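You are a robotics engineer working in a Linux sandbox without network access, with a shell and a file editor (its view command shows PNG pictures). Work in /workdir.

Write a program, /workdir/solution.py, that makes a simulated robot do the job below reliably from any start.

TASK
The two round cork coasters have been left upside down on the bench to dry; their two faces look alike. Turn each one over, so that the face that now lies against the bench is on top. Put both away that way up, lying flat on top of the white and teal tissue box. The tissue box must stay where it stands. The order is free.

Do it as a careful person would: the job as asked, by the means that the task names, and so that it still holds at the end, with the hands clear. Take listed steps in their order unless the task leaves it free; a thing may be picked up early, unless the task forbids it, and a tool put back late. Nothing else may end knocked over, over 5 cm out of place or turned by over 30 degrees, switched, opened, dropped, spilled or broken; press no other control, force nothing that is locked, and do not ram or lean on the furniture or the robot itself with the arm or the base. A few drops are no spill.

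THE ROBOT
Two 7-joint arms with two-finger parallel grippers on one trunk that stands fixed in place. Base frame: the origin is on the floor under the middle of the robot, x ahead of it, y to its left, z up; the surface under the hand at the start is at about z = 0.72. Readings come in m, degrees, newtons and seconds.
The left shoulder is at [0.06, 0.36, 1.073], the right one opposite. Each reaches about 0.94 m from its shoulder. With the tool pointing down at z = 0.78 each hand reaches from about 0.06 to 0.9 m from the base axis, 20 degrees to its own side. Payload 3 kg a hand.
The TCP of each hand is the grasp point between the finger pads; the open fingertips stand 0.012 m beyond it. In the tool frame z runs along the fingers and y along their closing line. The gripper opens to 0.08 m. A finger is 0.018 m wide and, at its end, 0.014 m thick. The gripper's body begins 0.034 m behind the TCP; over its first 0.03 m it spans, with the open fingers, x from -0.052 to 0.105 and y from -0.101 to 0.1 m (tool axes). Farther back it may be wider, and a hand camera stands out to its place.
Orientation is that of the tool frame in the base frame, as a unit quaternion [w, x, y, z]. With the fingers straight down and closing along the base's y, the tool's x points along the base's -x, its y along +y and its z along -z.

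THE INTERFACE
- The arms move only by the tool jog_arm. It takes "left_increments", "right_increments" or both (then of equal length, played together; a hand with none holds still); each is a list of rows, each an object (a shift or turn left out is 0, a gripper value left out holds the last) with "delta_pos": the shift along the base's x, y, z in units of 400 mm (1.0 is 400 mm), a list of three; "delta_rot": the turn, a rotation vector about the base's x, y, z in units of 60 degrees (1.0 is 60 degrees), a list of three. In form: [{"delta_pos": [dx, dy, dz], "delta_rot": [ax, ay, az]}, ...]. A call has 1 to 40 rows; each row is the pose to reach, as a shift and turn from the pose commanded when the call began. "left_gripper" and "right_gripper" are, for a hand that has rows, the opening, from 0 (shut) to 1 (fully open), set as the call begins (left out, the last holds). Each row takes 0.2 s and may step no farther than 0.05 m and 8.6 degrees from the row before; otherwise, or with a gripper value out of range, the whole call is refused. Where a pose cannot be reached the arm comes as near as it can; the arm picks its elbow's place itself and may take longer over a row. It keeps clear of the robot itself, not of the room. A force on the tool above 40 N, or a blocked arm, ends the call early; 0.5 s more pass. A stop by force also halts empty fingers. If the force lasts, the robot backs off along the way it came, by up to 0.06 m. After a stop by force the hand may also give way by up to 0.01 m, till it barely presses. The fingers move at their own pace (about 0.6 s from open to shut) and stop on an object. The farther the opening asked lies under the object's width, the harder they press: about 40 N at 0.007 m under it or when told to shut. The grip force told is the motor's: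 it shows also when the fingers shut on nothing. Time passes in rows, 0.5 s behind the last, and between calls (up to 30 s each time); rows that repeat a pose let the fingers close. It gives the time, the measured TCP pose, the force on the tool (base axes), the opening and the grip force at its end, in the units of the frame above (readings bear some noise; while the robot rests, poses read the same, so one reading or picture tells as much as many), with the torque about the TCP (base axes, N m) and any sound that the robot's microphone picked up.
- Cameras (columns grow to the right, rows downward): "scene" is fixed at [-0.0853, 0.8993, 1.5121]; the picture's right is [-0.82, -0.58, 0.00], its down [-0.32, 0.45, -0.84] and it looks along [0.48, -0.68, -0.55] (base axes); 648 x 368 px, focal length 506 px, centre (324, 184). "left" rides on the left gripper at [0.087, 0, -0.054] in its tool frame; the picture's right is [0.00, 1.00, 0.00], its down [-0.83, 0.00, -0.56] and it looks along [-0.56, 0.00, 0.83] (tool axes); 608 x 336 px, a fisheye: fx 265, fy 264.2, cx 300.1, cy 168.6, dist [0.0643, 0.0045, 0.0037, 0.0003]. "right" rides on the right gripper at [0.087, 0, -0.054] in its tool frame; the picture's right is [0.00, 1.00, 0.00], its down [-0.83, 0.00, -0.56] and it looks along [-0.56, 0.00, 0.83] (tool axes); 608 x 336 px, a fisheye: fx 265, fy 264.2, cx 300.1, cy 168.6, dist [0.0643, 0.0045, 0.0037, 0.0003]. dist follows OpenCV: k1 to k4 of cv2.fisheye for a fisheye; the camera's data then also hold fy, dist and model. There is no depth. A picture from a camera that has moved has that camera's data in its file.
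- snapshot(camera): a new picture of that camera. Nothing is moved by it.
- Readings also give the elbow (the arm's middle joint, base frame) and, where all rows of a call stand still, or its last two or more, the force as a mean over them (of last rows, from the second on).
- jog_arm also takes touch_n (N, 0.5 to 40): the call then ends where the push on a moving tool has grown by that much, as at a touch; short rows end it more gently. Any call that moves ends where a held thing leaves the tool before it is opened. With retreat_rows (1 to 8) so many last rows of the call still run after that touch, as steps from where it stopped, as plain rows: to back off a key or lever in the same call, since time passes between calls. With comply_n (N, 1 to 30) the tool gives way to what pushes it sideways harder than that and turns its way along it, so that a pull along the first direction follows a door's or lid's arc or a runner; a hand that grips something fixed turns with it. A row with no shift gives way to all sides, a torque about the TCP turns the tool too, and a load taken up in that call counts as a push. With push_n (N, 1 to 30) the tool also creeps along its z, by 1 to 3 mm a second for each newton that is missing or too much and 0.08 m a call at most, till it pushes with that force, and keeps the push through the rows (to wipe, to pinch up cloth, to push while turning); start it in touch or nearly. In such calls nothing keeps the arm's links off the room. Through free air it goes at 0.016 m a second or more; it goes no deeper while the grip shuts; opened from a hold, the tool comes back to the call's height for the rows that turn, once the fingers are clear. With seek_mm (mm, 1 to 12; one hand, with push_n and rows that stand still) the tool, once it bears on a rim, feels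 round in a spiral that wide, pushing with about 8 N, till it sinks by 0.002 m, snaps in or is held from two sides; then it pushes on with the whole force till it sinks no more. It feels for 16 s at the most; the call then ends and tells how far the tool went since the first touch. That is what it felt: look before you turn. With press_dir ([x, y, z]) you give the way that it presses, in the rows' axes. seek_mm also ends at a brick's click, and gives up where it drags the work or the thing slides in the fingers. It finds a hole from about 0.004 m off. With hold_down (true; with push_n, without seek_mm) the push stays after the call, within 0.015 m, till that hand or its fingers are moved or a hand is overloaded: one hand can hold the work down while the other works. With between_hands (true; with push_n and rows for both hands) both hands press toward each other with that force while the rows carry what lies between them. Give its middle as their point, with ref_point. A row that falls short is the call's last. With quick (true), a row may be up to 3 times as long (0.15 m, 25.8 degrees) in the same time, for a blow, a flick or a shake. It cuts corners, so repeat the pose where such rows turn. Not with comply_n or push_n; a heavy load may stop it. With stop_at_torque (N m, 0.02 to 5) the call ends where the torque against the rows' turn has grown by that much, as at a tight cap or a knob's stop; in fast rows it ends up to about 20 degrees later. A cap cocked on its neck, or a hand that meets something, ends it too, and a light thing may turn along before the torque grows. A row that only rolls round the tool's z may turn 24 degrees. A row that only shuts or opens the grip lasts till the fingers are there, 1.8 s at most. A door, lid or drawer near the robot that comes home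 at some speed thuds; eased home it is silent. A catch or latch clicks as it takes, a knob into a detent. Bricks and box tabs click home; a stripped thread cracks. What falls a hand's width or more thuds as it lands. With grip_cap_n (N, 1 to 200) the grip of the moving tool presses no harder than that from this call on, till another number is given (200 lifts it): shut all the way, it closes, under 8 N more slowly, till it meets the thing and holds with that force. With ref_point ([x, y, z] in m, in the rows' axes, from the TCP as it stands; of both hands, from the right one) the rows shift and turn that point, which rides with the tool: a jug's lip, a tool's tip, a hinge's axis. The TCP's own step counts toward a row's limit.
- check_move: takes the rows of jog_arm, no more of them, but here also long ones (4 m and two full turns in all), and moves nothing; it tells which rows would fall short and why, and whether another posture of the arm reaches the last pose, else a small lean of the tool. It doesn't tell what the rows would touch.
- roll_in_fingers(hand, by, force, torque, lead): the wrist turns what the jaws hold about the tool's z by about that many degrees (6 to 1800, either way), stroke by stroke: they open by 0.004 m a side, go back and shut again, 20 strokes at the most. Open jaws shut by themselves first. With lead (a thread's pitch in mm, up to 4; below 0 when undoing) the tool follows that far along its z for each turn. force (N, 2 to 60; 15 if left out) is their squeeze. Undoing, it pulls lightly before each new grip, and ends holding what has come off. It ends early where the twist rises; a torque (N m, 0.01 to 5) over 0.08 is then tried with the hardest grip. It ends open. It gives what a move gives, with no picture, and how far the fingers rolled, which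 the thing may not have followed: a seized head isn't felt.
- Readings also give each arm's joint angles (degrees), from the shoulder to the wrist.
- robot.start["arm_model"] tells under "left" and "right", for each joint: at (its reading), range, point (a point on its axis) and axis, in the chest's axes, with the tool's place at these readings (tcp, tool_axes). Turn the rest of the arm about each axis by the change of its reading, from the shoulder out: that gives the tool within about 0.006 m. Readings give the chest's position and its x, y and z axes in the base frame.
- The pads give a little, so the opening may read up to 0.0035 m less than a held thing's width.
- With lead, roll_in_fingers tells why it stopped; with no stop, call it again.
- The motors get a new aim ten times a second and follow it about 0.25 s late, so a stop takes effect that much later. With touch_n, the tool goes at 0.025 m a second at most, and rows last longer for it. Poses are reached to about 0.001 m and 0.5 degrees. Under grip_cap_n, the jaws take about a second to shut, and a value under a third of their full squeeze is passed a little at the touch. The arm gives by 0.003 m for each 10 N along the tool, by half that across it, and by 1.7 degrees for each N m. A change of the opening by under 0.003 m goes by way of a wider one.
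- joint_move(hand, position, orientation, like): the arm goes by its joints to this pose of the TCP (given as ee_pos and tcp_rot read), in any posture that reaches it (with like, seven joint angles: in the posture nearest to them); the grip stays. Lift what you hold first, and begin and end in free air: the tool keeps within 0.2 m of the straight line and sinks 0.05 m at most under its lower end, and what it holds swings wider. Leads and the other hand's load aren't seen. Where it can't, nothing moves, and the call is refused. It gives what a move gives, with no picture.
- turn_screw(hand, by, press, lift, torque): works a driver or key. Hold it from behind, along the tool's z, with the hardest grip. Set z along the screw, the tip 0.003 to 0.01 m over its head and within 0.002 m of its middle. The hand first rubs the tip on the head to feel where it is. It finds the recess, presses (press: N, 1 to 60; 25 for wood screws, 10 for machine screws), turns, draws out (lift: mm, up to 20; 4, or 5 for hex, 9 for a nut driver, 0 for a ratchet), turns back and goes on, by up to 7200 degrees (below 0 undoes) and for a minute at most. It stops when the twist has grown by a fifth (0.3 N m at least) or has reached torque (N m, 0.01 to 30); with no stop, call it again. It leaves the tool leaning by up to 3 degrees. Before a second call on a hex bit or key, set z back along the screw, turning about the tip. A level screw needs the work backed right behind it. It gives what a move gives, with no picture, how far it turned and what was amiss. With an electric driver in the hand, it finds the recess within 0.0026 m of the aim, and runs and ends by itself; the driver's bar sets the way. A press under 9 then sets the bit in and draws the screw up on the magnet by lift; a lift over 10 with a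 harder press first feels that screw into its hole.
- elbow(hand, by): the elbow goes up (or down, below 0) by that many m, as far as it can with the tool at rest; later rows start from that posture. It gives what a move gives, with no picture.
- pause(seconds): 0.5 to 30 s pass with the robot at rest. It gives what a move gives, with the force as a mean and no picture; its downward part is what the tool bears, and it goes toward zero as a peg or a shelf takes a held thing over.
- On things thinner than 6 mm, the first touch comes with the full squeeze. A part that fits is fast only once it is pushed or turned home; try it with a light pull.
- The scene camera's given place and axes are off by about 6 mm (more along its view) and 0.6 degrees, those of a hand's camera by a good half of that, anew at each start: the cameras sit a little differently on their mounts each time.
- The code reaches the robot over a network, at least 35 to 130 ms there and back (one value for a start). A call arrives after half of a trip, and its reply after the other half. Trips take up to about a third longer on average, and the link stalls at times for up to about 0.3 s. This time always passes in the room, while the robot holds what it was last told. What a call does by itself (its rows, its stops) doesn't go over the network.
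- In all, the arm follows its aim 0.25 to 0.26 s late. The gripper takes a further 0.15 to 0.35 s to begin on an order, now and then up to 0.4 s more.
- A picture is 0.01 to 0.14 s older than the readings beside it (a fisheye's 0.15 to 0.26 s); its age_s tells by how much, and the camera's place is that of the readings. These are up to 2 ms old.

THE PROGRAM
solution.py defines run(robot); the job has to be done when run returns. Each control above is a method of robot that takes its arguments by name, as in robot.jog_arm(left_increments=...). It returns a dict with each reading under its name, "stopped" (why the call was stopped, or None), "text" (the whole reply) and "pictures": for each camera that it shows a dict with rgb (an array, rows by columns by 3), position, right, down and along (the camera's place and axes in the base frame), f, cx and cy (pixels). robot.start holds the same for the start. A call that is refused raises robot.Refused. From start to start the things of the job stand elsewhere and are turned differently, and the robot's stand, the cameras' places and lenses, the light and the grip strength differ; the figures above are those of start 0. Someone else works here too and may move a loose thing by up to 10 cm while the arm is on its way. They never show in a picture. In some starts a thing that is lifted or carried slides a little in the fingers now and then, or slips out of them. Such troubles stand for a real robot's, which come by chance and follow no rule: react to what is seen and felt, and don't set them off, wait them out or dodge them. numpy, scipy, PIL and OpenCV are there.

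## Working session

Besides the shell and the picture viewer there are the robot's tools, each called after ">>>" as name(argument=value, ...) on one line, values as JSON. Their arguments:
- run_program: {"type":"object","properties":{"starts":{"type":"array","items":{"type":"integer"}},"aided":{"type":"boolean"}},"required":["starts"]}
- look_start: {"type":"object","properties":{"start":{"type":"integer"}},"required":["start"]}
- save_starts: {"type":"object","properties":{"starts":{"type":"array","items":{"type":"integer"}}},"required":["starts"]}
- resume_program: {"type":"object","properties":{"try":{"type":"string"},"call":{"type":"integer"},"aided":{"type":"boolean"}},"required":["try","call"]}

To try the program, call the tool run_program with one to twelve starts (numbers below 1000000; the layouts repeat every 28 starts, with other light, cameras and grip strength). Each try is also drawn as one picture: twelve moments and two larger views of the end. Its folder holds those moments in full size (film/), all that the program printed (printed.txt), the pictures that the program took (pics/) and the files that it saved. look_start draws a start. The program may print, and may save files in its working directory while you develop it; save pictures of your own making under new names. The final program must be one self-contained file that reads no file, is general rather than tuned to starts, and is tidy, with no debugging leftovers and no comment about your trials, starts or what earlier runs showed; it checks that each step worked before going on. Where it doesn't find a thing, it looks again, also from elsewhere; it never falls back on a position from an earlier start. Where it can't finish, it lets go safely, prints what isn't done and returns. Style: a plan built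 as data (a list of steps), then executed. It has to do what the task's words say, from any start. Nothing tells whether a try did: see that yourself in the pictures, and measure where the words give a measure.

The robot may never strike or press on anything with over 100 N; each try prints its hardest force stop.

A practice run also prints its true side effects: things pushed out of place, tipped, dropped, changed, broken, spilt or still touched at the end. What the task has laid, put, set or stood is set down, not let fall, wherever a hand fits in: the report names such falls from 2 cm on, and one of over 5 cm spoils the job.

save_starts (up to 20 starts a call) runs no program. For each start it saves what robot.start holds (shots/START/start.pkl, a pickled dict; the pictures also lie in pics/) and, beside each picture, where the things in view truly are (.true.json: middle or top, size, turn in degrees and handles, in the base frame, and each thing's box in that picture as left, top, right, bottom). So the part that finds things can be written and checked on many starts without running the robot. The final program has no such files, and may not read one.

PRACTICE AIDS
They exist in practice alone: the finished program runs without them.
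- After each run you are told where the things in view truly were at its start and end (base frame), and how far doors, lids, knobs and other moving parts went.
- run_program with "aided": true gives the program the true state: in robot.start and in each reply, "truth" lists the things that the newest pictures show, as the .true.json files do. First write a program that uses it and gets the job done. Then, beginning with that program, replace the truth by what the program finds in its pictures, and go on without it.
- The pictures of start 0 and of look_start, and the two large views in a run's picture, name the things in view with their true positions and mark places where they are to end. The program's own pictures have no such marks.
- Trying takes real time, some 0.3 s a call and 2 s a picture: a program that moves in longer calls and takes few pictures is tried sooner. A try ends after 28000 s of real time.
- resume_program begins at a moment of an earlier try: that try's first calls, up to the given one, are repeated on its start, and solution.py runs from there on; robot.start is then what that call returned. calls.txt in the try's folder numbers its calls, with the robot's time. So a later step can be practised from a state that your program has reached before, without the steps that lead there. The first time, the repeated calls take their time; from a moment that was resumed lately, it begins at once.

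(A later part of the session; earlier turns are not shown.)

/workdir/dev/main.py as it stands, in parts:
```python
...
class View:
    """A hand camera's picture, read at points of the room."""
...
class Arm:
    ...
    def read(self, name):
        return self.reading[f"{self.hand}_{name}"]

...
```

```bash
    return np.percentile(xy[teal & (distance(xy, peak) < 0.2)], (2, 98), axis=0).mean(0)


def fit_box(view, z, near):
    """Find the box's top by the white field on it: first on a grid, then along its border."""
    step = 0.003
    local = lattice((0, 0), 0.2, step)
    along, across = np.round(FIELD / step / 2).astype(int)
    tries = []
    for yaw in range(0, 180, 2):
        xy = near + local @ frame(yaw)
        rgb, seen = view.sample(xy, z)
        white = np.log(rgb[..., 0] + 8)
        ends = cv2.blur(np.clip(rise(white, 0, 1), -0.5, 0.5) * seen, (2 * across, 1))
        sides = cv2.blur(np.clip(rise(white, 1, 1), -0.5, 0.5) * seen, (1, 2 * along))
        score = (np.roll(ends, along, 0) - np.roll(ends, -along, 0)
                 + np.roll(sides, across, 1) - np.roll(sides, -across, 1))
        tries.append((score.max(), yaw, xy[np.unravel_index(score.argmax(), score.shape)].copy()))
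    _, yaw, middle = max(tries)

    normals = np.repeat([(1, 0), (-1, 0), (0, 1), (0, -1)], 30, axis=0)
    border = (normals + normals[:, ::-1] * np.tile(np.linspace(-0.9, 0.9, 30), 4)[:, None]) * FIELD / 2
    outward = np.arange(-0.008, 0.008, 0.0004)
    rgb, seen = view.sample(middle + (border[:, None] + normals[:, None] * outward[:, None]) @ frame(yaw), z)
    red = cv2.blur(rgb[..., 0], (3, 1))
    fall = (red[:, :-6] - red[:, 6:]) / (red.max(1, keepdims=True) + 4)
    good = seen.all(1) & (fall.max(1) > 0.15)
    points = middle + (border + normals * outward[fall.argmax(1) + 3, None]) @ frame(yaw)

    def misfit(p):
        off = (((points - p[:2]) @ frame(p[2]).T - border * p[3]) * normals).sum(1)
        return np.append(off[good], 0.05 * (p[3] - 1))

    fit = least_squares(misfit, [*middle, yaw, 1.0], loss="cauchy", f_scale=0.0007, x_scale=[1, 1, 500, 10])
    middle, yaw, scale = fit.x[:2], fit.x[2], fit.x[3]
    band = lattice((0, FIELD[1] / 2 + 0.009), (0.1, 0.003), 0.002)
    teal = [np.median(tealness(view.sample(middle + side * band @ frame(yaw), z)[0])) for side in (1, -1)]
    middle = middle + np.sign(teal[0] - teal[1]) * FIELD_SHIFT * unit(yaw + 90)
    return Sighting(middle, scale, np.sum(np.abs(fit.fun[:-1]) < 0.0015) / len(border), yaw)


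def find_edge(view, z, middle, half):
    """The bench's front edge in an area: the innermost long, straight step in colour."""
    local = lattice((0, 0), half, 0.001)
    tries = []
    for yaw in np.arange(-6, 6.1, 0.5):
        xy = middle + local @ frame(yaw)
        rgb, seen = view.sample(xy, z)
        step = np.linalg.norm(rise(np.log(cv2.blur(rgb, (5, 1)) + 8), 0, 2), axis=2)
        score = np.percentile(step * (seen & np.roll(seen, 2, 0) & np.roll(seen, -2, 0)), 40, axis=1)
        score[:2] = score[-2:] = 0
        tries.append((score.max(), yaw, score, xy.mean(1)))
    top, yaw, score, points = max(tries)
    if top <= 2.5 * np.median(score):
        return None
    last = np.flatnonzero(score > 0.5 * top)[-1]
    rows = np.arange(max(last - 5, 0), min(last + 2, len(score)))
    return Ledge(points[rows[score[rows].argmax()]], yaw, z, yaw)


def held_middle(view, pose):
    return np.array([0, 0, 0.033])


# ------------------------------------------------------------------------------------ moving

class Arm:
    """One arm with its gripper and camera."""

    def __init__(self, robot, hand):
        self.robot, self.hand, self.reading = robot, hand, robot.start
        self.shoulder = np.add(robot.start["chest position"], robot.start["arm_model"][hand]["point"][0])
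        self.aim = self.measured(0)
        self.camera_shift = np.zeros(3)
        self.calibrated = False

    def read(self, name):
        return self.reading[f"{self.hand}_{name}"]

    def measured(self, near_yaw):
        turn = Rotation.from_quat(np.roll(self.read("tcp_rot"), -1))
        tip = turn.apply([0, 0, 1])
        pose = make_pose(self.read("ee_pos"), near_yaw, np.degrees(np.arccos(np.clip(-tip[2], -1, 1))), heading_of(tip))
        pose[3] -= (attitude(pose).inv() * turn).as_rotvec(degrees=True)[2]
        return pose

    def bearing(self, xy):
        return heading_of(xy[:2] - self.shoulder[:2])

    def reaches(self, pose):
        """Whether a pose with the tool roughly down is within the arm's length and twist."""
        tip = attitude(pose).apply([0, 0, 1])
        flange = pose[:3] - 0.207 * tip - self.shoulder
        along = flange @ tip
        low, high = TWIST_RANGE[self.hand]
        return (np.hypot(along, distance(flange, along * tip) - 0.088) < 0.69
                and low < pose[3] - self.bearing(pose) < high)

    def play(self, path, opening=None, touch=None):
        """Send poses as rows. Returns why the robot stopped early, or None."""
        options = {f"{self.hand}_gripper": opening, "touch_n": touch}
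        options = {name: value for name, value in options.items() if value is not None}
        while path:
            rows = []
            for pose in path[:40]:
                turn = (attitude(pose) * attitude(self.aim).inv()).as_rotvec(degrees=True)
                if np.linalg.norm(turn) > 160:
                    break
                rows.append({"delta_pos": ((pose - self.aim)[:3] / 0.4).tolist(), "delta_rot": (turn / 60).tolist()})
            self.reading = self.robot.jog_arm(**{f"{self.hand}_increments": rows}, **options)
            last, path = path[len(rows) - 1], path[len(rows):]
            if self.reading["stopped"]:
                self.aim = self.measured((self.aim[3] + last[3]) / 2)
                return self.reading["stopped"]
            self.aim = last
        return None

    def path(self, poses, speed):
        """Rows along straight lines through the poses; fast stretches ease in and out."""
        path = []
        for a, b in zip([self.aim, *poses], poses):
            turn = abs(b[3] - a[3]) + distance(a[4:], b[4:])
            count = int(np.ceil(max(distance(a[:3], b[:3]) / speed, turn / 40) / ROW_TIME - 1e-6))
            steps = [0.3, 0.7, *[1] * (count - 1), 0.6, 0.3, 0.1] if count and speed > 0.05 else [1] * count
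            path += [a + (b - a) * share for share in np.cumsum(steps) / max(sum(steps), 1)]
        return path + [poses[-1]] * 2

    def go(self, *poses, speed=0.2, opening=None, touch=None):
        """Move through the poses and make sure that the last one is reached."""
        goal = poses[-1]
        for way, tolerance in ((poses, 0.0015), ([goal], 0.004)):
            stopped = self.play(self.path(way, speed), opening, touch)
            if stopped:
                raise Setback(f"the {self.hand} arm was stopped ({stopped})")
            now = self.measured(goal[3])
            if distance(now[:3], goal[:3]) < tolerance and distance(now[3:], goal[3:]) < 1000 * tolerance:
                return
            self.aim = now
        raise Setback(f"the {self.hand} arm fell short of its pose")

    def feel(self, pose, speed, touch):
        """Move toward a pose; returns whether the tool touched something on the way."""
        return self.play(self.path([pose], speed), touch=touch) is not None

    def grip(self, opening):
        self.play([self.aim] * 5, opening)

    def holds_coaster(self):
        return 0.002 < self.read("grip_width") < 0.009

    def view(self):
        self.reading = self.robot.snapshot(camera=self.hand)
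        return View(self.reading["pictures"][self.hand], self.camera_shift)


# ----------------------------------------------------------------------------------- the job

class Job:
    """What is known of the scene, and the steps that a plan is made of."""

    def __init__(self, robot):
        self.arms = {hand: Arm(robot, hand) for hand in ("left", "right")}
        self.bench, self.bench_felt = NOMINAL_BENCH, False
        self.edge = self.box = self.box_view = None
        self.coasters = []
        self.first_faces = []       # the grains that were on top at the start
        self.bad_starts = []        # pushes that did not work are not tried again

    # ---- plans

    def survey_plan(self):
        plan = []
        if self.edge is None:
            plan += [(self.find_bench_edge,)]
        if not self.bench_felt:
            plan += [(self.feel_bench,)]
        return plan + [(self.find_box,), (self.find_coasters,), (self.check_faces,)]

    def work_plan(self):
        """The steps that are still needed; none when every coaster in sight is put away."""
        plan = []
        for coaster, slot in self.assign_slots():
            if not (coaster.on_box and coaster.turned):
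                plan += [(self.sight, coaster), (self.bring_near_ledge, coaster), (self.bring_over_ledge, coaster),
                         (self.pinch, coaster), (self.lift, coaster)]
                plan += [] if coaster.turned else [(self.turn_over, coaster)]
                plan += [(self.lay_on_box, coaster, slot)]
            elif distance(coaster.xy, slot) < 0.006:
                continue
            plan += [(self.sight, coaster), (self.slide, coaster, slot, 0.003)]
        return plan

    def assign_slots(self):
        """Pair coasters with their places on the box, so that the first leaves room for the second."""
        order = sorted(self.coasters, key=lambda c: (not c.on_box, not c.turned, c.xy[1]))

        def cost(slots):
            blocked = not all(c.on_box and c.turned for c in order) and distance(slots[0], self.landing(slots[1])) < 0.11
            return blocked + sum(distance(c.xy, slot) for c, slot in zip(order, slots) if c.on_box)

        return list(zip(order, min(permutations(self.box.slots()), key=cost)))

    # ---- places

    def surface(self, coaster):
        return self.bench + BOX_HEIGHT * coaster.on_box

    def ledge(self, on_box):
        return self.box.ledge(self.arms["left"].bearing(self.box.xy) + 82) if on_box else self.edge

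    def landing(self, slot):
        return self.ledge(True).spot(slot + 0.15 * (slot - self.box.xy), LAY_DEPTH)

    def others(self, coaster):
        return [c for c in self.coasters if c is not coaster and c.on_box == coaster.on_box]

    def free_lane(self, coaster):
        """The nearest place at the bench's edge with room to pinch and roll a coaster."""
        def cost(y):
            way = np.array([self.edge.spot(np.array([self.edge.point[0], y]), d) for d in (0.016, 0.06, 0.11)])
            short = max(0, 0.15 - self.box.outside(way).min())
            short += sum(max(0, 0.115 - distance(way, c.xy).min()) for c in self.coasters
                         if c is not coaster and not c.on_box)
            return abs(y - coaster.xy[1]) + 20 * short
        return np.array([self.edge.point[0], min(PINCH_LANES, key=cost)])

    # ---- getting about

    def travel(self, arm, pose, opening=None):
        """Go to a pose over the top of everything on the bench."""
        sideways = max(lean_of(arm.aim), lean_of(pose)) > 35
        level = self.bench + BOX_HEIGHT + (0.11 if sideways else 0.045)
        arm.go(*(shifted(p, z=max(0, level - p[2])) for p in (arm.aim, pose)), pose, opening=opening)

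    def park(self, hand):
        arm, pose = self.arms[hand], make_pose((*PARKING[hand], self.bench + 0.33), 0)
        if distance(arm.aim[:3], pose[:3]) > 0.03:
            self.travel(arm, pose)

    def use(self, hand):
        self.park("left" if hand == "right" else "right")
        return self.arms[hand]

    def look_from(self, hand, xy, height, back, yaw=0):
        """A picture from over a point, or from as near to it as the arm gets."""
        arm = self.use(hand)
        pose = make_pose((*xy, self.bench + height), yaw, back, yaw + 180, of=CAMERA)
        for _ in range(40):
            if not arm.reaches(pose):
                pose = shifted(pose, -0.01 * unit(arm.bearing(pose)))
        self.travel(arm, pose, opening=1)
        return arm.view()

    def look_at_coaster(self, coaster, yaw=0):
        hand = "left" if coaster.on_box or coaster.xy[1] > 0.15 else "right"
        height = 0.2 + BOX_HEIGHT * coaster.on_box
        return self.look_from(hand, coaster.xy - 0.03 * unit(yaw), height, 20, yaw)

    def look_at_box(self, xy, yaw=0):
        return self.look_from("left", xy, BOX_HEIGHT + 0.3, 24, yaw)

    # ---- survey steps

    def find_bench_edge(self):
        for hand, xy, height, back in EDGE_VIEWS:
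            view = self.look_from(hand, xy, height, back)
            self.edge = find_edge(view, self.bench, np.add(xy, (-0.09, 0)), (0.15, 0.15))
            if self.edge:
                return
        raise Setback("the bench's edge is not in sight")

    def feel_bench(self):
        """Touch a bare part of the bench to learn its height."""
        arm = self.use("right")
        discs = find_discs(arm.view(), self.bench + THICK, self.edge.point + (0.15, 0), (0.25, 0.35))
        spots = [self.edge.spot(np.array([self.edge.point[0], y]), 0.1) for y in (-0.1, -0.2, -0.3)]
        spot = max(spots, key=lambda s: min((distance(s, disc.xy) for disc in discs), default=0))
        above = make_pose((*spot, self.bench + 0.015), 0, of=(0, 0, FINGERTIP))
        self.travel(arm, shifted(above, z=0.02), opening=0)
        if not arm.feel(above, 0.015, 3) and not arm.feel(shifted(above, z=-0.035), 0.004, 2):
            raise Setback("the bench was not felt")
        self.bench = self.edge.z = arm.aim[2] - FINGERTIP
        self.bench_felt = True
        arm.go(shifted(arm.aim, z=0.03))

    def calibrate(self, arm, views, sightings, z):
        """Correct the camera's mount from one thing seen twice, the hand twisted in between."""
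        (first, second), (a, b) = views, sightings
        twist = (second.axes.T @ first.axes)[:2, :2]
        off = np.linalg.solve(twist - np.eye(2), a.xy - b.xy)
        lift = (first.place[2] - z) * (2 / (a.scale + b.scale) - 1)
        slant = (a.xy - first.place[:2]) / (first.place[2] - z)
        error = np.array([*(off - lift * slant), lift])
        if np.linalg.norm(error) > 0.02:
            raise Setback("two pictures of one thing disagree")
        arm.camera_shift = arm.camera_shift + first.axes @ error
        arm.calibrated = True

    def find_box(self):
        arm, top = self.arms["left"], self.bench + BOX_HEIGHT
        for near in self.box_guesses():
            view = self.look_at_box(near)
            seen = fit_box(view, top, near)
            if seen.share < 0.5 or abs(seen.scale - 1) > 0.05:
                continue
            if not arm.calibrated:
                yaws = (-90, 0)
                views = [self.look_at_box(seen.xy, yaw) for yaw in yaws]
                self.calibrate(arm, views, [fit_box(v, top, seen.xy) for v in views], top)
                view = View(views[1].picture, arm.camera_shift)
                seen = fit_box(view, top, seen.xy)
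            self.box, self.box_view = Box(seen.xy, seen.yaw, top), view
            return
        raise Setback("the tissue box is not in sight")

    def box_guesses(self):
        if self.box:
            yield self.box.xy
        for hand, xy, height, back in BOX_VIEWS:
            near = find_teal(self.look_from(hand, xy, height, back), self.bench + BOX_HEIGHT, xy, (0.3, 0.4))
            if near is not None:
                yield near

    def find_coasters(self):
        discs = find_discs(self.box_view, self.box.top + THICK, self.box.xy, 0.2)
        self.coasters = [Coaster(disc.xy, True) for disc in discs if self.box.outside(disc.xy) < 0][:2]
        for hand, xy, height, back in BENCH_VIEWS:
            if len(self.coasters) == 2:
                return
            view = self.look_from(hand, xy, height, back)
            for disc in find_discs(view, self.bench + THICK, np.add(xy, (0.08, 0)), (0.3, 0.35)):
                lies_on_bench = self.box.outside(disc.xy) > 0.03 and self.edge.depth(disc.xy) > -0.01
                if lies_on_bench and len(self.coasters) < 2:
                    if all(c.on_box or distance(c.xy, disc.xy) > 0.025 for c in self.coasters):
                        self.coasters.append(Coaster(disc.xy, False))
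        if len(self.coasters) < 2 and not self.first_faces:
            raise Setback("the two coasters are not both in sight")

    def check_faces(self):
        """Look at each coaster closely and tell by its grain whether it is turned over."""
        arm = self.arms["right"]
        if not arm.calibrated:
            nearest = min(self.coasters, key=lambda c: c.xy[1])
            z = self.surface(nearest) + THICK
            views = [self.look_at_coaster(nearest, yaw) for yaw in (90, 0)]
            sightings = [fit_disc(view, nearest.xy, z) for view in views]
            if not all(sightings):
                raise Setback("a coaster is no longer where it was")
            self.calibrate(arm, views, sightings, z)
        faces = []
        for coaster in sorted(self.coasters, key=lambda c: -c.xy[1]):
            faces.append(grain(self.sight(coaster), coaster.xy, self.surface(coaster) + THICK))
            if self.first_faces:
                coaster.turned = max(likeness(first, faces[-1]) for first in self.first_faces) < 0.5
        self.first_faces = self.first_faces or faces

    # ---- work steps

    def sight(self, coaster):
        """Measure a coaster's place from close by."""
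        view = self.look_at_coaster(coaster)
        discs = find_discs(view, self.surface(coaster) + THICK, coaster.xy, 0.19)
        discs.sort(key=lambda disc: distance(disc.xy, coaster.xy))
        if not discs or distance(discs[0].xy, coaster.xy) > 0.03:
            raise Setback("a coaster is not where it should be")
        if any(all(distance(disc.xy, c.xy) > 0.03 for c in self.others(coaster)) for disc in discs[1:]):
            raise Setback("the other coaster has been moved")
        coaster.xy = discs[0].xy
        return view

    def confirm(self, arm, coaster):
        """Make sure, with the hand about to touch it, that a coaster has stayed in its place."""
        disc = fit_disc(arm.view(), coaster.xy, self.surface(coaster) + THICK)
        if not disc or disc.share < 0.2 or distance(disc.xy, coaster.xy) > 0.008:
            raise Setback("a coaster has been moved")

    def bring_near_ledge(self, coaster):
        """Slide a coaster on the bench into a free lane, and measure the edge there."""
        if coaster.on_box:
            return
        depth = np.clip(self.edge.depth(coaster.xy), 0.03, 0.11)
        self.slide(coaster, self.edge.spot(self.free_lane(coaster), depth), 0.016)
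        view = self.look_from("right", self.edge.spot(coaster.xy, 0.04), 0.2, 25)
        edge = find_edge(view, self.bench, self.edge.spot(coaster.xy, 0), (0.025, 0.15))
        if edge is None:
            self.edge = None
            raise Setback("the bench's edge is not where it seemed")
        self.edge = edge

    def bring_over_ledge(self, coaster):
        self.slide(coaster, self.ledge(coaster.on_box).spot(coaster.xy, PINCH_DEPTH), 0.005)

    def slide(self, coaster, target, tolerance):
        """Push a coaster to a place on its surface, looking at it after each push."""
        for _ in range(8):
            if distance(coaster.xy, target) < tolerance:
                return
            self.push(coaster, self.choose_push(coaster, target))
            self.sight(coaster)
        raise Setback("a coaster does not get to its place")

    def choose_push(self, coaster, target):
        """A push straight to the target, else the first of two, else one that gets nearer."""
        direct = self.plan_push(coaster, coaster.xy, target)
        if direct:
            return direct
        stops = [coaster.xy + length * unit(h) for length in (0.03, 0.06, 0.11) for h in range(0, 360, 15)]
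        stops.sort(key=lambda stop: distance(stop, coaster.xy) + distance(stop, target))
        firsts = []
        for first in filter(None, (self.plan_push(coaster, coaster.xy, stop) for stop in stops)):
            if self.plan_push(coaster, first.goal, target):
                return first
            firsts.append(first)
        if not firsts:
            raise Setback("there is no room to push a coaster")
        return min(firsts, key=lambda push: distance(push.goal, target))

    def plan_push(self, coaster, origin, goal):
        """The handiest way to push a coaster along a line without touching anything else.

        Two spread fingers centre the coaster between them. Shut fingers, with the hand
        lengthwise, need less room at the sides.
        """
        if not self.way_is_free(coaster, origin, goal):
            return None
        heading = heading_of(goal - origin)
        spread = [(0.6, 0.0523, side, lean, 180) for lean in (0, 10, 20, 30) for side in (180, 0)]
        shut = [(0, 0.064, side, lean, 90) for lean in (0, 14, -14) for side in (90, -90)]
        hands = ("left", "right") if coaster.on_box else ("right", "left")
        for stances, hand in product((spread, shut), hands):
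            for (opening, standoff, side, lean, toward), wind in product(stances, (0, -360, 360)):
                z = self.surface(coaster) + SKIM + 0.003 + 0.006 * abs(np.sin(np.radians(lean)))
                z += THICK * self.lies_on_other(coaster, origin)
                end = make_pose((*(goal - standoff * unit(heading)), z), heading + side + wind, lean,
                                heading + toward, of=(0, 0, FINGERTIP - 0.003))
                push = Push(hand, opening, shifted(end, origin - goal - RUN_UP * unit(heading)), end, goal)
                if self.hand_fits(coaster, push):
                    return push
        return None

    def lies_on_other(self, coaster, xy):
        return any(distance(xy, c.xy) < 2 * RADIUS - 0.004 for c in self.others(coaster))

    def way_is_free(self, coaster, origin, goal):
        """Whether a coaster keeps clear of edges and neighbours, or at least gets no nearer."""
        way = np.linspace(origin, goal, 20)
        rooms = [distance(way, c.xy) - 2 * RADIUS - 0.004 for c in self.others(coaster)]
        if coaster.on_box:
            rooms += [-self.box.outside(way) - 0.012]
        else:
            rooms += [self.box.outside(way) - RADIUS - 0.008, self.edge.depth(way) - 0.012]
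        return all(room.min() > min(room[0], 0) - 0.0005 for room in rooms)

    def hand_fits(self, coaster, push):
        arm, surface = self.arms[push.hand], self.surface(coaster)
        if not (arm.reaches(push.start) and arm.reaches(push.end)):
            return False
        if any(distance(push.start[:3], bad[:3]) < 0.015 and distance(push.start[3:], bad[3:]) < 25
               for bad in self.bad_starts):
            return False
        body, tips = (swept(part, push.start, push.end) for part in (HAND_BODY, fingers(push.opening)))
        low = tips[tips[:, 2] < surface + THICK + 0.001, :2]
        return (body[:, 2].min() > surface + 0.015 and self.box.clearance(body) > 0.01
                and (coaster.on_box or self.box.clearance(tips) > 0.006)
                and all((distance(low, c.xy) > RADIUS + 0.004).all() for c in self.others(coaster)))

    def push(self, coaster, push):
        arm = self.use(push.hand)
        self.travel(arm, shifted(push.start, z=0.03), push.opening)
        self.confirm(arm, coaster)
        self.bad_starts.append(push.start)
        arm.go(push.start, speed=0.015, touch=4)
        self.confirm(arm, coaster)
        arm.go(push.end, speed=0.025, touch=5)
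        self.bad_starts.pop()
        back = shifted(push.end, 0.005 * unit(heading_of(push.start - push.end)), 0.001)
        arm.go(back, shifted(back, z=0.012), speed=0.03)
        coaster.xy = push.goal

    def pinch(self, coaster):
        """Take the overhanging rim between the fingers; the lower one tips the coaster up."""
        arm, ledge = self.use("left"), self.ledge(coaster.on_box)
        ahead = unit(ledge.approach)
        tcp = coaster.xy - 0.02 * ahead
        room = 0.004 + 0.009 * abs(np.sin(np.radians(ledge.approach - ledge.inward)))
        tcp = tcp - max(0, ledge.depth(tcp) + room) * ahead
        pose = side_pose((*tcp, ledge.z + 0.0337), ledge.approach, camera_left=coaster.turned)
        self.travel(arm, shifted(pose, -0.045 * ahead, 0.06), opening=1)
        arm.go(shifted(pose, -0.045 * ahead), speed=0.08)
        self.confirm(arm, coaster)
        arm.go(pose, speed=0.02, touch=4)
        self.confirm(arm, coaster)
        arm.grip(0)
        self.check_hold()

    def check_hold(self):
        if not self.arms["left"].holds_coaster():
            raise Setback("there is no coaster in the fingers")

    def lift(self, coaster):
        """Raise the coaster, bringing it in over the surface at once."""
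        arm = self.arms["left"]
        ahead = unit(self.ledge(coaster.on_box).approach)
        arm.go(shifted(arm.aim, 0.028 * ahead, 0.015), shifted(arm.aim, 0.04 * ahead, 0.06),
               shifted(arm.aim, 0.08 * ahead, 0.075), speed=0.08)
        self.check_hold()

    def turn_over(self, coaster):
        arm = self.arms["left"]
        arm.go(arm.aim + [0, 0, 0, 180, 0, 0])
        self.check_hold()
        coaster.turned = True

    def lay_on_box(self, coaster, slot):
        coaster.xy = self.lay(self.ledge(True), self.landing(slot))
        coaster.on_box = True

    def lay(self, ledge, near):
        """Set the held coaster's far rim down inside a ledge and let the lower finger lower it."""
        arm = self.arms["left"]
        camera_left = arm.aim[3] - heading_of(arm.aim[4:]) > -180
        pitch = np.radians(90 - SIDE_LEAN)
        middle = (*ledge.spot(near, LAY_DEPTH), ledge.z + RADIUS * np.sin(pitch) + THICK / 2 + 0.001)
        hover = shifted(side_pose(middle, ledge.approach, camera_left, of=(0, 0, 0.033)), z=0.025)
        if self.box.clearance(swept(np.vstack([HAND_BODY, fingers(0)]), arm.aim, hover)) > 0.012:
            arm.go(shifted(arm.aim, z=max(0, hover[2] - arm.aim[2])), hover, speed=0.15)
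        else:
            self.travel(arm, hover)
        self.check_hold()
        held = held_middle(arm.view(), arm.aim)
        pose = side_pose(middle, ledge.approach, camera_left, of=held)
        arm.go(shifted(pose, z=0.008), speed=0.03)
        arm.feel(pose, 0.008, 2)
        for opening in (0.3, 0.6, 1):
            arm.play([arm.aim] * 2, opening)
        self.back_out(arm)
        return ledge.spot(near, LAY_DEPTH - 0.007)

    def back_out(self, arm):
        """Draw open fingers away from an overhanging coaster."""
        lower = shifted(arm.aim, z=-0.006)
        arm.go(lower, shifted(lower, -0.045 * unit(heading_of(lower[4:]))), speed=0.04)

    # ---- after a setback

    def recover(self):
        """Put down what the left hand holds and get both hands out of the way."""
        left = self.arms["left"]
        if lean_of(left.aim) > SIDE_LEAN - 5:
            if left.holds_coaster():
                self.lay(self.edge, self.free_lane(Coaster(left.aim[:2], False)))
            elif left.read("grip_width") > 0.07:
                self.back_out(left)
        for arm in sorted(self.arms.values(), key=lambda arm: arm.aim[2]):
            self.park(arm.hand)


def execute(plan):
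    for step, *arguments in plan:
        step(*arguments)


def run(robot):
    job = Job(robot)
    undone = "the scene could not be surveyed"
    for _ in range(ROUNDS):
        try:
            job.recover()
            execute(job.survey_plan())
            plan = job.work_plan()
            if not plan:
                missing = 2 - len(job.coasters)
                undone = f"{missing} coaster(s) not found on the bench or the box" if missing else None
                break
            undone = "the coasters are not both seen lying turned over on the box"
            execute(plan)
        except (Setback, robot.Refused) as reason:
            print(f"Setback: {reason}.")
    try:
        job.recover()
    except (Setback, robot.Refused) as reason:
        print(f"The hands could not be parked: {reason}.")
    print(f"Not done: {undone}." if undone else "Both coasters lie turned over on the tissue box.")
E
cat > tail.py <<'E'


# ================= development only =================
import pickle, time as _time
_log = open('log.txt', 'w'); _data = []; _state = {'truth': {}, 't': 0, 'n': 0}
np.set_printoptions(precision=4, suppress=True, linewidth=220)
def L(*a): print(f"[{_state['n']:3d} {_state['t']:6.1f}]", *a, file=_log, flush=True)
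def _tr(): return [(t['centre'], t['tilt']) for t in _state.get('last', []) if t['name'] == 'coaster']
def _near(xy, name='coaster'):
    c = [t for t in _state.get('last', []) if t['name'] == name]
    if not c: return None
    t = min(c, key=lambda t: distance(t['centre'][:2], xy)); return t
def _err(xy, name='coaster'):
    t = _near(xy, name); return None if t is None else np.round((np.array(xy) - t['centre'][:2]) * 1000, 1)
class Proxy:
    def __init__(s, r): s.r = r; s.start = r.start; s.Refused = r.Refused
    def __getattr__(s, n):
        def f(**k):
            o = getattr(s.r, n)(**k); _state['n'] += 1; _state['t'] = o.get('time', _state['t'])
            if 'truth' in o: _state['last'] = o['truth']
            extra = [l for l in o['text'].split('\n') if not l.startswith(('left_', 'right_', 'time', 'chest', 'left joints', 'right joints', 'stops so'))]
            if n == 'jog_arm':
                h = 'left' if 'left_increments' in k else 'right'
                L('   jog', h, len(k[h + '_increments']), o[h + '_ee_pos'], 'w', o[h + '_grip_width'], 'F', o[h + '_wrist_force'], 'q', np.round(o[h + '_joint angles']).astype(int).tolist(), '!!' + str(extra) if extra else '')
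            return o
        return f
def _wrap(name, show):
    old = globals()[name]
    def new(*a):
        t0 = _time.process_time(); r = old(*a); L('  ', name, show(a, r), f'cpu {_time.process_time() - t0:.1f}'); return r
    globals()[name] = new
def _s(d, name='coaster'): return None if d is None else f'{d.xy} sc {d.scale:.3f} sh {d.share:.2f} err {_err(d.xy, name)}'
_wrap('find_discs', lambda a, r: [_s(d) for d in r])
_wrap('fit_box', lambda a, r: (_s(r, 'tissue box'), round(r.yaw, 1), (_near(r.xy, 'tissue box') or {}).get('yaw')))
_wrap('find_edge', lambda a, r: (r, [t['handles'][0][0] + 0.013 for t in _state.get('last', []) if 'handles' in t][:1]))
_wrap('likeness', lambda a, r: round(float(r), 2))
def _held(a, r):
    t = _near(a[1][:2]); true = None if t is None else attitude(a[1]).inv().apply(np.array(t['centre']) - a[1][:3])
    return r, 'true', true
_wrap('held_middle', _held)
_view = Arm.view
def _v(s):
    v = _view(s); import inspect
    _data.append(dict(n=_state['n'], hand=s.hand, why=[f.function for f in inspect.stack()[1:5]], shift=s.camera_shift.copy(), aim=s.aim.copy(), meas=s.measured(s.aim[3]), truth=_state.get('last'))); return v
Arm.view = _v
_confirm = Job.confirm
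def _c(s, arm, c):
    old = fit_disc
    def spy(*a): r = old(*a); L('   confirm', _s(r), 'vs', c.xy); return r
    globals()['fit_disc'] = spy
    try: return _confirm(s, arm, c)
    finally: globals()['fit_disc'] = old
Job.confirm = _c
_push = Job.push
def _p(s, c, p): L('  PUSH', p.hand, p.opening, c.xy, '->', p.goal, p.start[3:]); return _push(s, c, p)
Job.push = _p
_cal = Job.calibrate
def _k(s, arm, *a): _cal(s, arm, *a); L('  CAL', arm.hand, arm.camera_shift * 1000, 'bench', s.bench)
Job.calibrate = _k
def execute(plan):
    for step, *arguments in plan:
        L('STEP', step.__name__, arguments)
        try: step(*arguments)
        except Exception as e: L('SETBACK', repr(e), _tr()); raise
        L('  truth', _tr())
_run = run
def run(robot):
    try: _run(Proxy(robot))
    finally: pickle.dump(_data, open('data.pkl', 'wb')); print('time', _state['t'], 'calls', _state['n'])
E
cat > mk.sh <<'E'
#!/bin/bash
cat /workdir/dev/main.py /workdir/dev/tail.py > /workdir/solution.py
E
./mk.sh; python3 - <<'E'
import sys; sys.path.insert(0,'/workdir/dev')
from main import *
import base
print(np.round(attitude(make_pose((0,0,0),0)).as_matrix(),3))
print(np.allclose(attitude(side_pose((0,0,0),30,True)).as_matrix(), base.side(30,20,1)), np.allclose(attitude(side_pose((0,0,0),30,False)).as_matrix(), base.side(30,20,-1)))
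print(np.allclose(attitude(make_pose((0,0,0),40,20,220)).as_matrix(), base.down(40,20)))
class R: pass
import cam
r=R(); r.start=cam.start(0); a=Arm(r,'left'); print(a.aim,a.shoulder)
p=side_pose((0.1,0.2,0.3),30,False); a.reading={'left_ee_pos':p[:3],'left_tcp_rot':np.roll(attitude(p).as_quat(),1)}
print(p,a.measured(-200),a.measured(-330)); print(len(HAND_BODY),len(fingers(0)))
E
```

```text
[[-1.  0.  0.]
 [ 0.  1.  0.]
 [-0.  0. -1.]]
True True
True
[0.561  0.2853 0.9721 0.     0.     0.    ] [0.0601 0.3599 1.0732]
[   0.1       0.2       0.3    -240.       60.6218   35.    ] [   0.1       0.2       0.3    -240.       60.6218   35.    ] [   0.1       0.2       0.3    -240.       60.6218   35.    ]
328 72
```

>>> run_program(starts=[0], aided=true)

```text
start 0: the program crashed; ended at 15 s after 6 calls; force stops 0; side effects: none; picture: runs/009_start0/film.png
truly, at the start (base frame, m): coaster middle [0.587, -0.009, 0.723], turned -90.0 degrees; tissue box middle [0.518, 0.287, 0.756], turned -83.0 degrees; coaster middle [0.582, -0.13, 0.723], turned -90.0 degrees; room key middle [0.765, -0.25, 0.721], turned -90.0 degrees; left bench drawer middle [0.594, 0.198, 0.593], slid to 0.0 (shut 0.0, open 0.36); coiled ivory cable small plug middle [0.843, -0.035, 0.732], turned -177.0 degrees; front left coiled white cable wide plug middle [0.851, 0.05, 0.735], turned 25.0 degrees; right bench drawer middle [0.594, -0.399, 0.593], slid to 0.0 (shut 0.0, open 0.36)
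truly, at the end (base frame, m): coaster middle [0.587, -0.009, 0.723], turned -90.0 degrees; tissue box middle [0.518, 0.287, 0.756], turned -83.0 degrees; coaster middle [0.582, -0.13, 0.723], turned -90.0 degrees; room key middle [0.765, -0.25, 0.721], turned -90.0 degrees; coiled ivory cable small plug middle [0.843, -0.035, 0.732], turned -177.0 degrees; coiled ivory cable middle [0.867, -0.018, 0.727]; coiled ivory cable wide plug middle [0.886, -0.027, 0.735], turned -162.0 degrees; front left coiled white cable wide plug middle [0.851, 0.05, 0.735], turned 25.0 degrees; clear organiser box middle [0.897, -0.02, 0.733], turned -90.0 degrees; front left coiled white cable middle [0.869, 0.045, 0.727]; back middle coiled white cable wide plug middle [0.915, -0.02, 0.734], turned 30.0 degrees; front left coiled white cable small plug middle [0.88, 0.066, 0.733], turned 40.0 degrees
truly, parts that move: left bench drawer slides from 0 (shut) to 360 (open) mm: 0 at the start, 0 to 0 on the way, 0 at the end; right bench drawer slides from 0 (shut) to 360 (open) mm: 0 at the start, 0 to 0 on the way, 0 at the end
time 15.2 calls 6
Traceback (most recent call last):
  File "solution.py", line 952, in run
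    try: _run(Proxy(robot))
         ~~~~^^^^^^^^^^^^^^
  File "solution.py", line 870, in run
    execute(job.survey_plan())
    ~~~~~~~^^^^^^^^^^^^^^^^^^^
  File "solution.py", line 947, in execute
    try: step(*arguments)
         ~~~~^^^^^^^^^^^^
  File "solution.py", line 567, in find_bench_edge
    view = self.look_from(hand, xy, height, back)
  File "solution.py", line 553, in look_from
    return arm.view()
           ~~~~~~~~^^
  File "solution.py", line 928, in _v
    _data.append(dict(n=_state['n'], hand=s.hand, why=[f.function for f in inspect.stack()[1:5]], shift=s.camera_shift.copy(), aim=s.aim.copy(), meas=s.measured(s.aim[3]), truth=_state.get('last'))); return v
                                                                                                                                                      ~~~~~~~~~~^^^^^^^^^^
  File "solution.py", line 382, in measured
    turn = Rotation.from_quat(np.roll(self.read("tcp_rot"), -1))
                                      ~~~~~~~~~^^^^^^^^^^^
  File "solution.py", line 379, in read
    return self.reading[f"{self.hand}_{name}"]
           ~~~~~~~~~~~~^^^^^^^^^^^^^^^^^^^^^^^
KeyError: 'right_tcp_rot'
```

```bash
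cd /workdir/dev && python3 - <<'E'
s=open('main.py').read()
s=s.replace('''        self.reading = self.robot.snapshot(camera=self.hand)
        return View(self.reading["pictures"][self.hand], self.camera_shift)''','''        return View(self.robot.snapshot(camera=self.hand)["pictures"][self.hand], self.camera_shift)''')
open('main.py','w').write(s)
E
./mk.sh
```

```text
(no output)
```

>>> run_program(starts=[0], aided=true)

```text
start 0: the program ran to its end; ended at 304 s after 143 calls; force stops 0; side effects: none; picture: runs/010_start0/film.png
truly, at the start (base frame, m): coaster middle [0.587, -0.009, 0.723], turned -90.0 degrees; tissue box middle [0.518, 0.287, 0.756], turned -83.0 degrees; coaster middle [0.582, -0.13, 0.723], turned -90.0 degrees; room key middle [0.765, -0.25, 0.721], turned -90.0 degrees; left bench drawer middle [0.594, 0.198, 0.593], slid to 0.0 (shut 0.0, open 0.36); coiled ivory cable small plug middle [0.843, -0.035, 0.732], turned -177.0 degrees; front left coiled white cable wide plug middle [0.851, 0.05, 0.735], turned 25.0 degrees; right bench drawer middle [0.594, -0.399, 0.593], slid to 0.0 (shut 0.0, open 0.36)
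truly, at the end (base frame, m): coaster middle [0.587, -0.009, 0.723], turned -90.0 degrees; tissue box middle [0.518, 0.287, 0.756], turned -83.0 degrees; coaster middle [0.395, -0.127, 0.723], turned -90.0 degrees
truly, parts that move: left bench drawer slides from 0 (shut) to 360 (open) mm: 0 at the start, 0 to 0 on the way, 0 at the end; right bench drawer slides from 0 (shut) to 360 (open) mm: 0 at the start, 0 to 0 on the way, 0 at the end; organiser box lid turns from 0 (shut) to 200 (open) degrees: 188.4 at the start, 188.4 to 188.4 on the way, 188.4 at the end
Setback: the left arm fell short of its pose.
Setback: the left arm fell short of its pose.
Setback: the left arm fell short of its pose.
Setback: the left arm fell short of its pose.
Setback: the left arm fell short of its pose.
Setback: the left arm fell short of its pose.
Setback: the left arm fell short of its pose.
Setback: the left arm fell short of its pose.
Setback: the left arm fell short of its pose.
Setback: the left arm fell short of its pose.
Setback: the left arm fell short of its pose.
Setback: the left arm fell short of its pose.
Not done: the coasters are not both seen lying turned over on the box.
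time 304.1 calls 143
```

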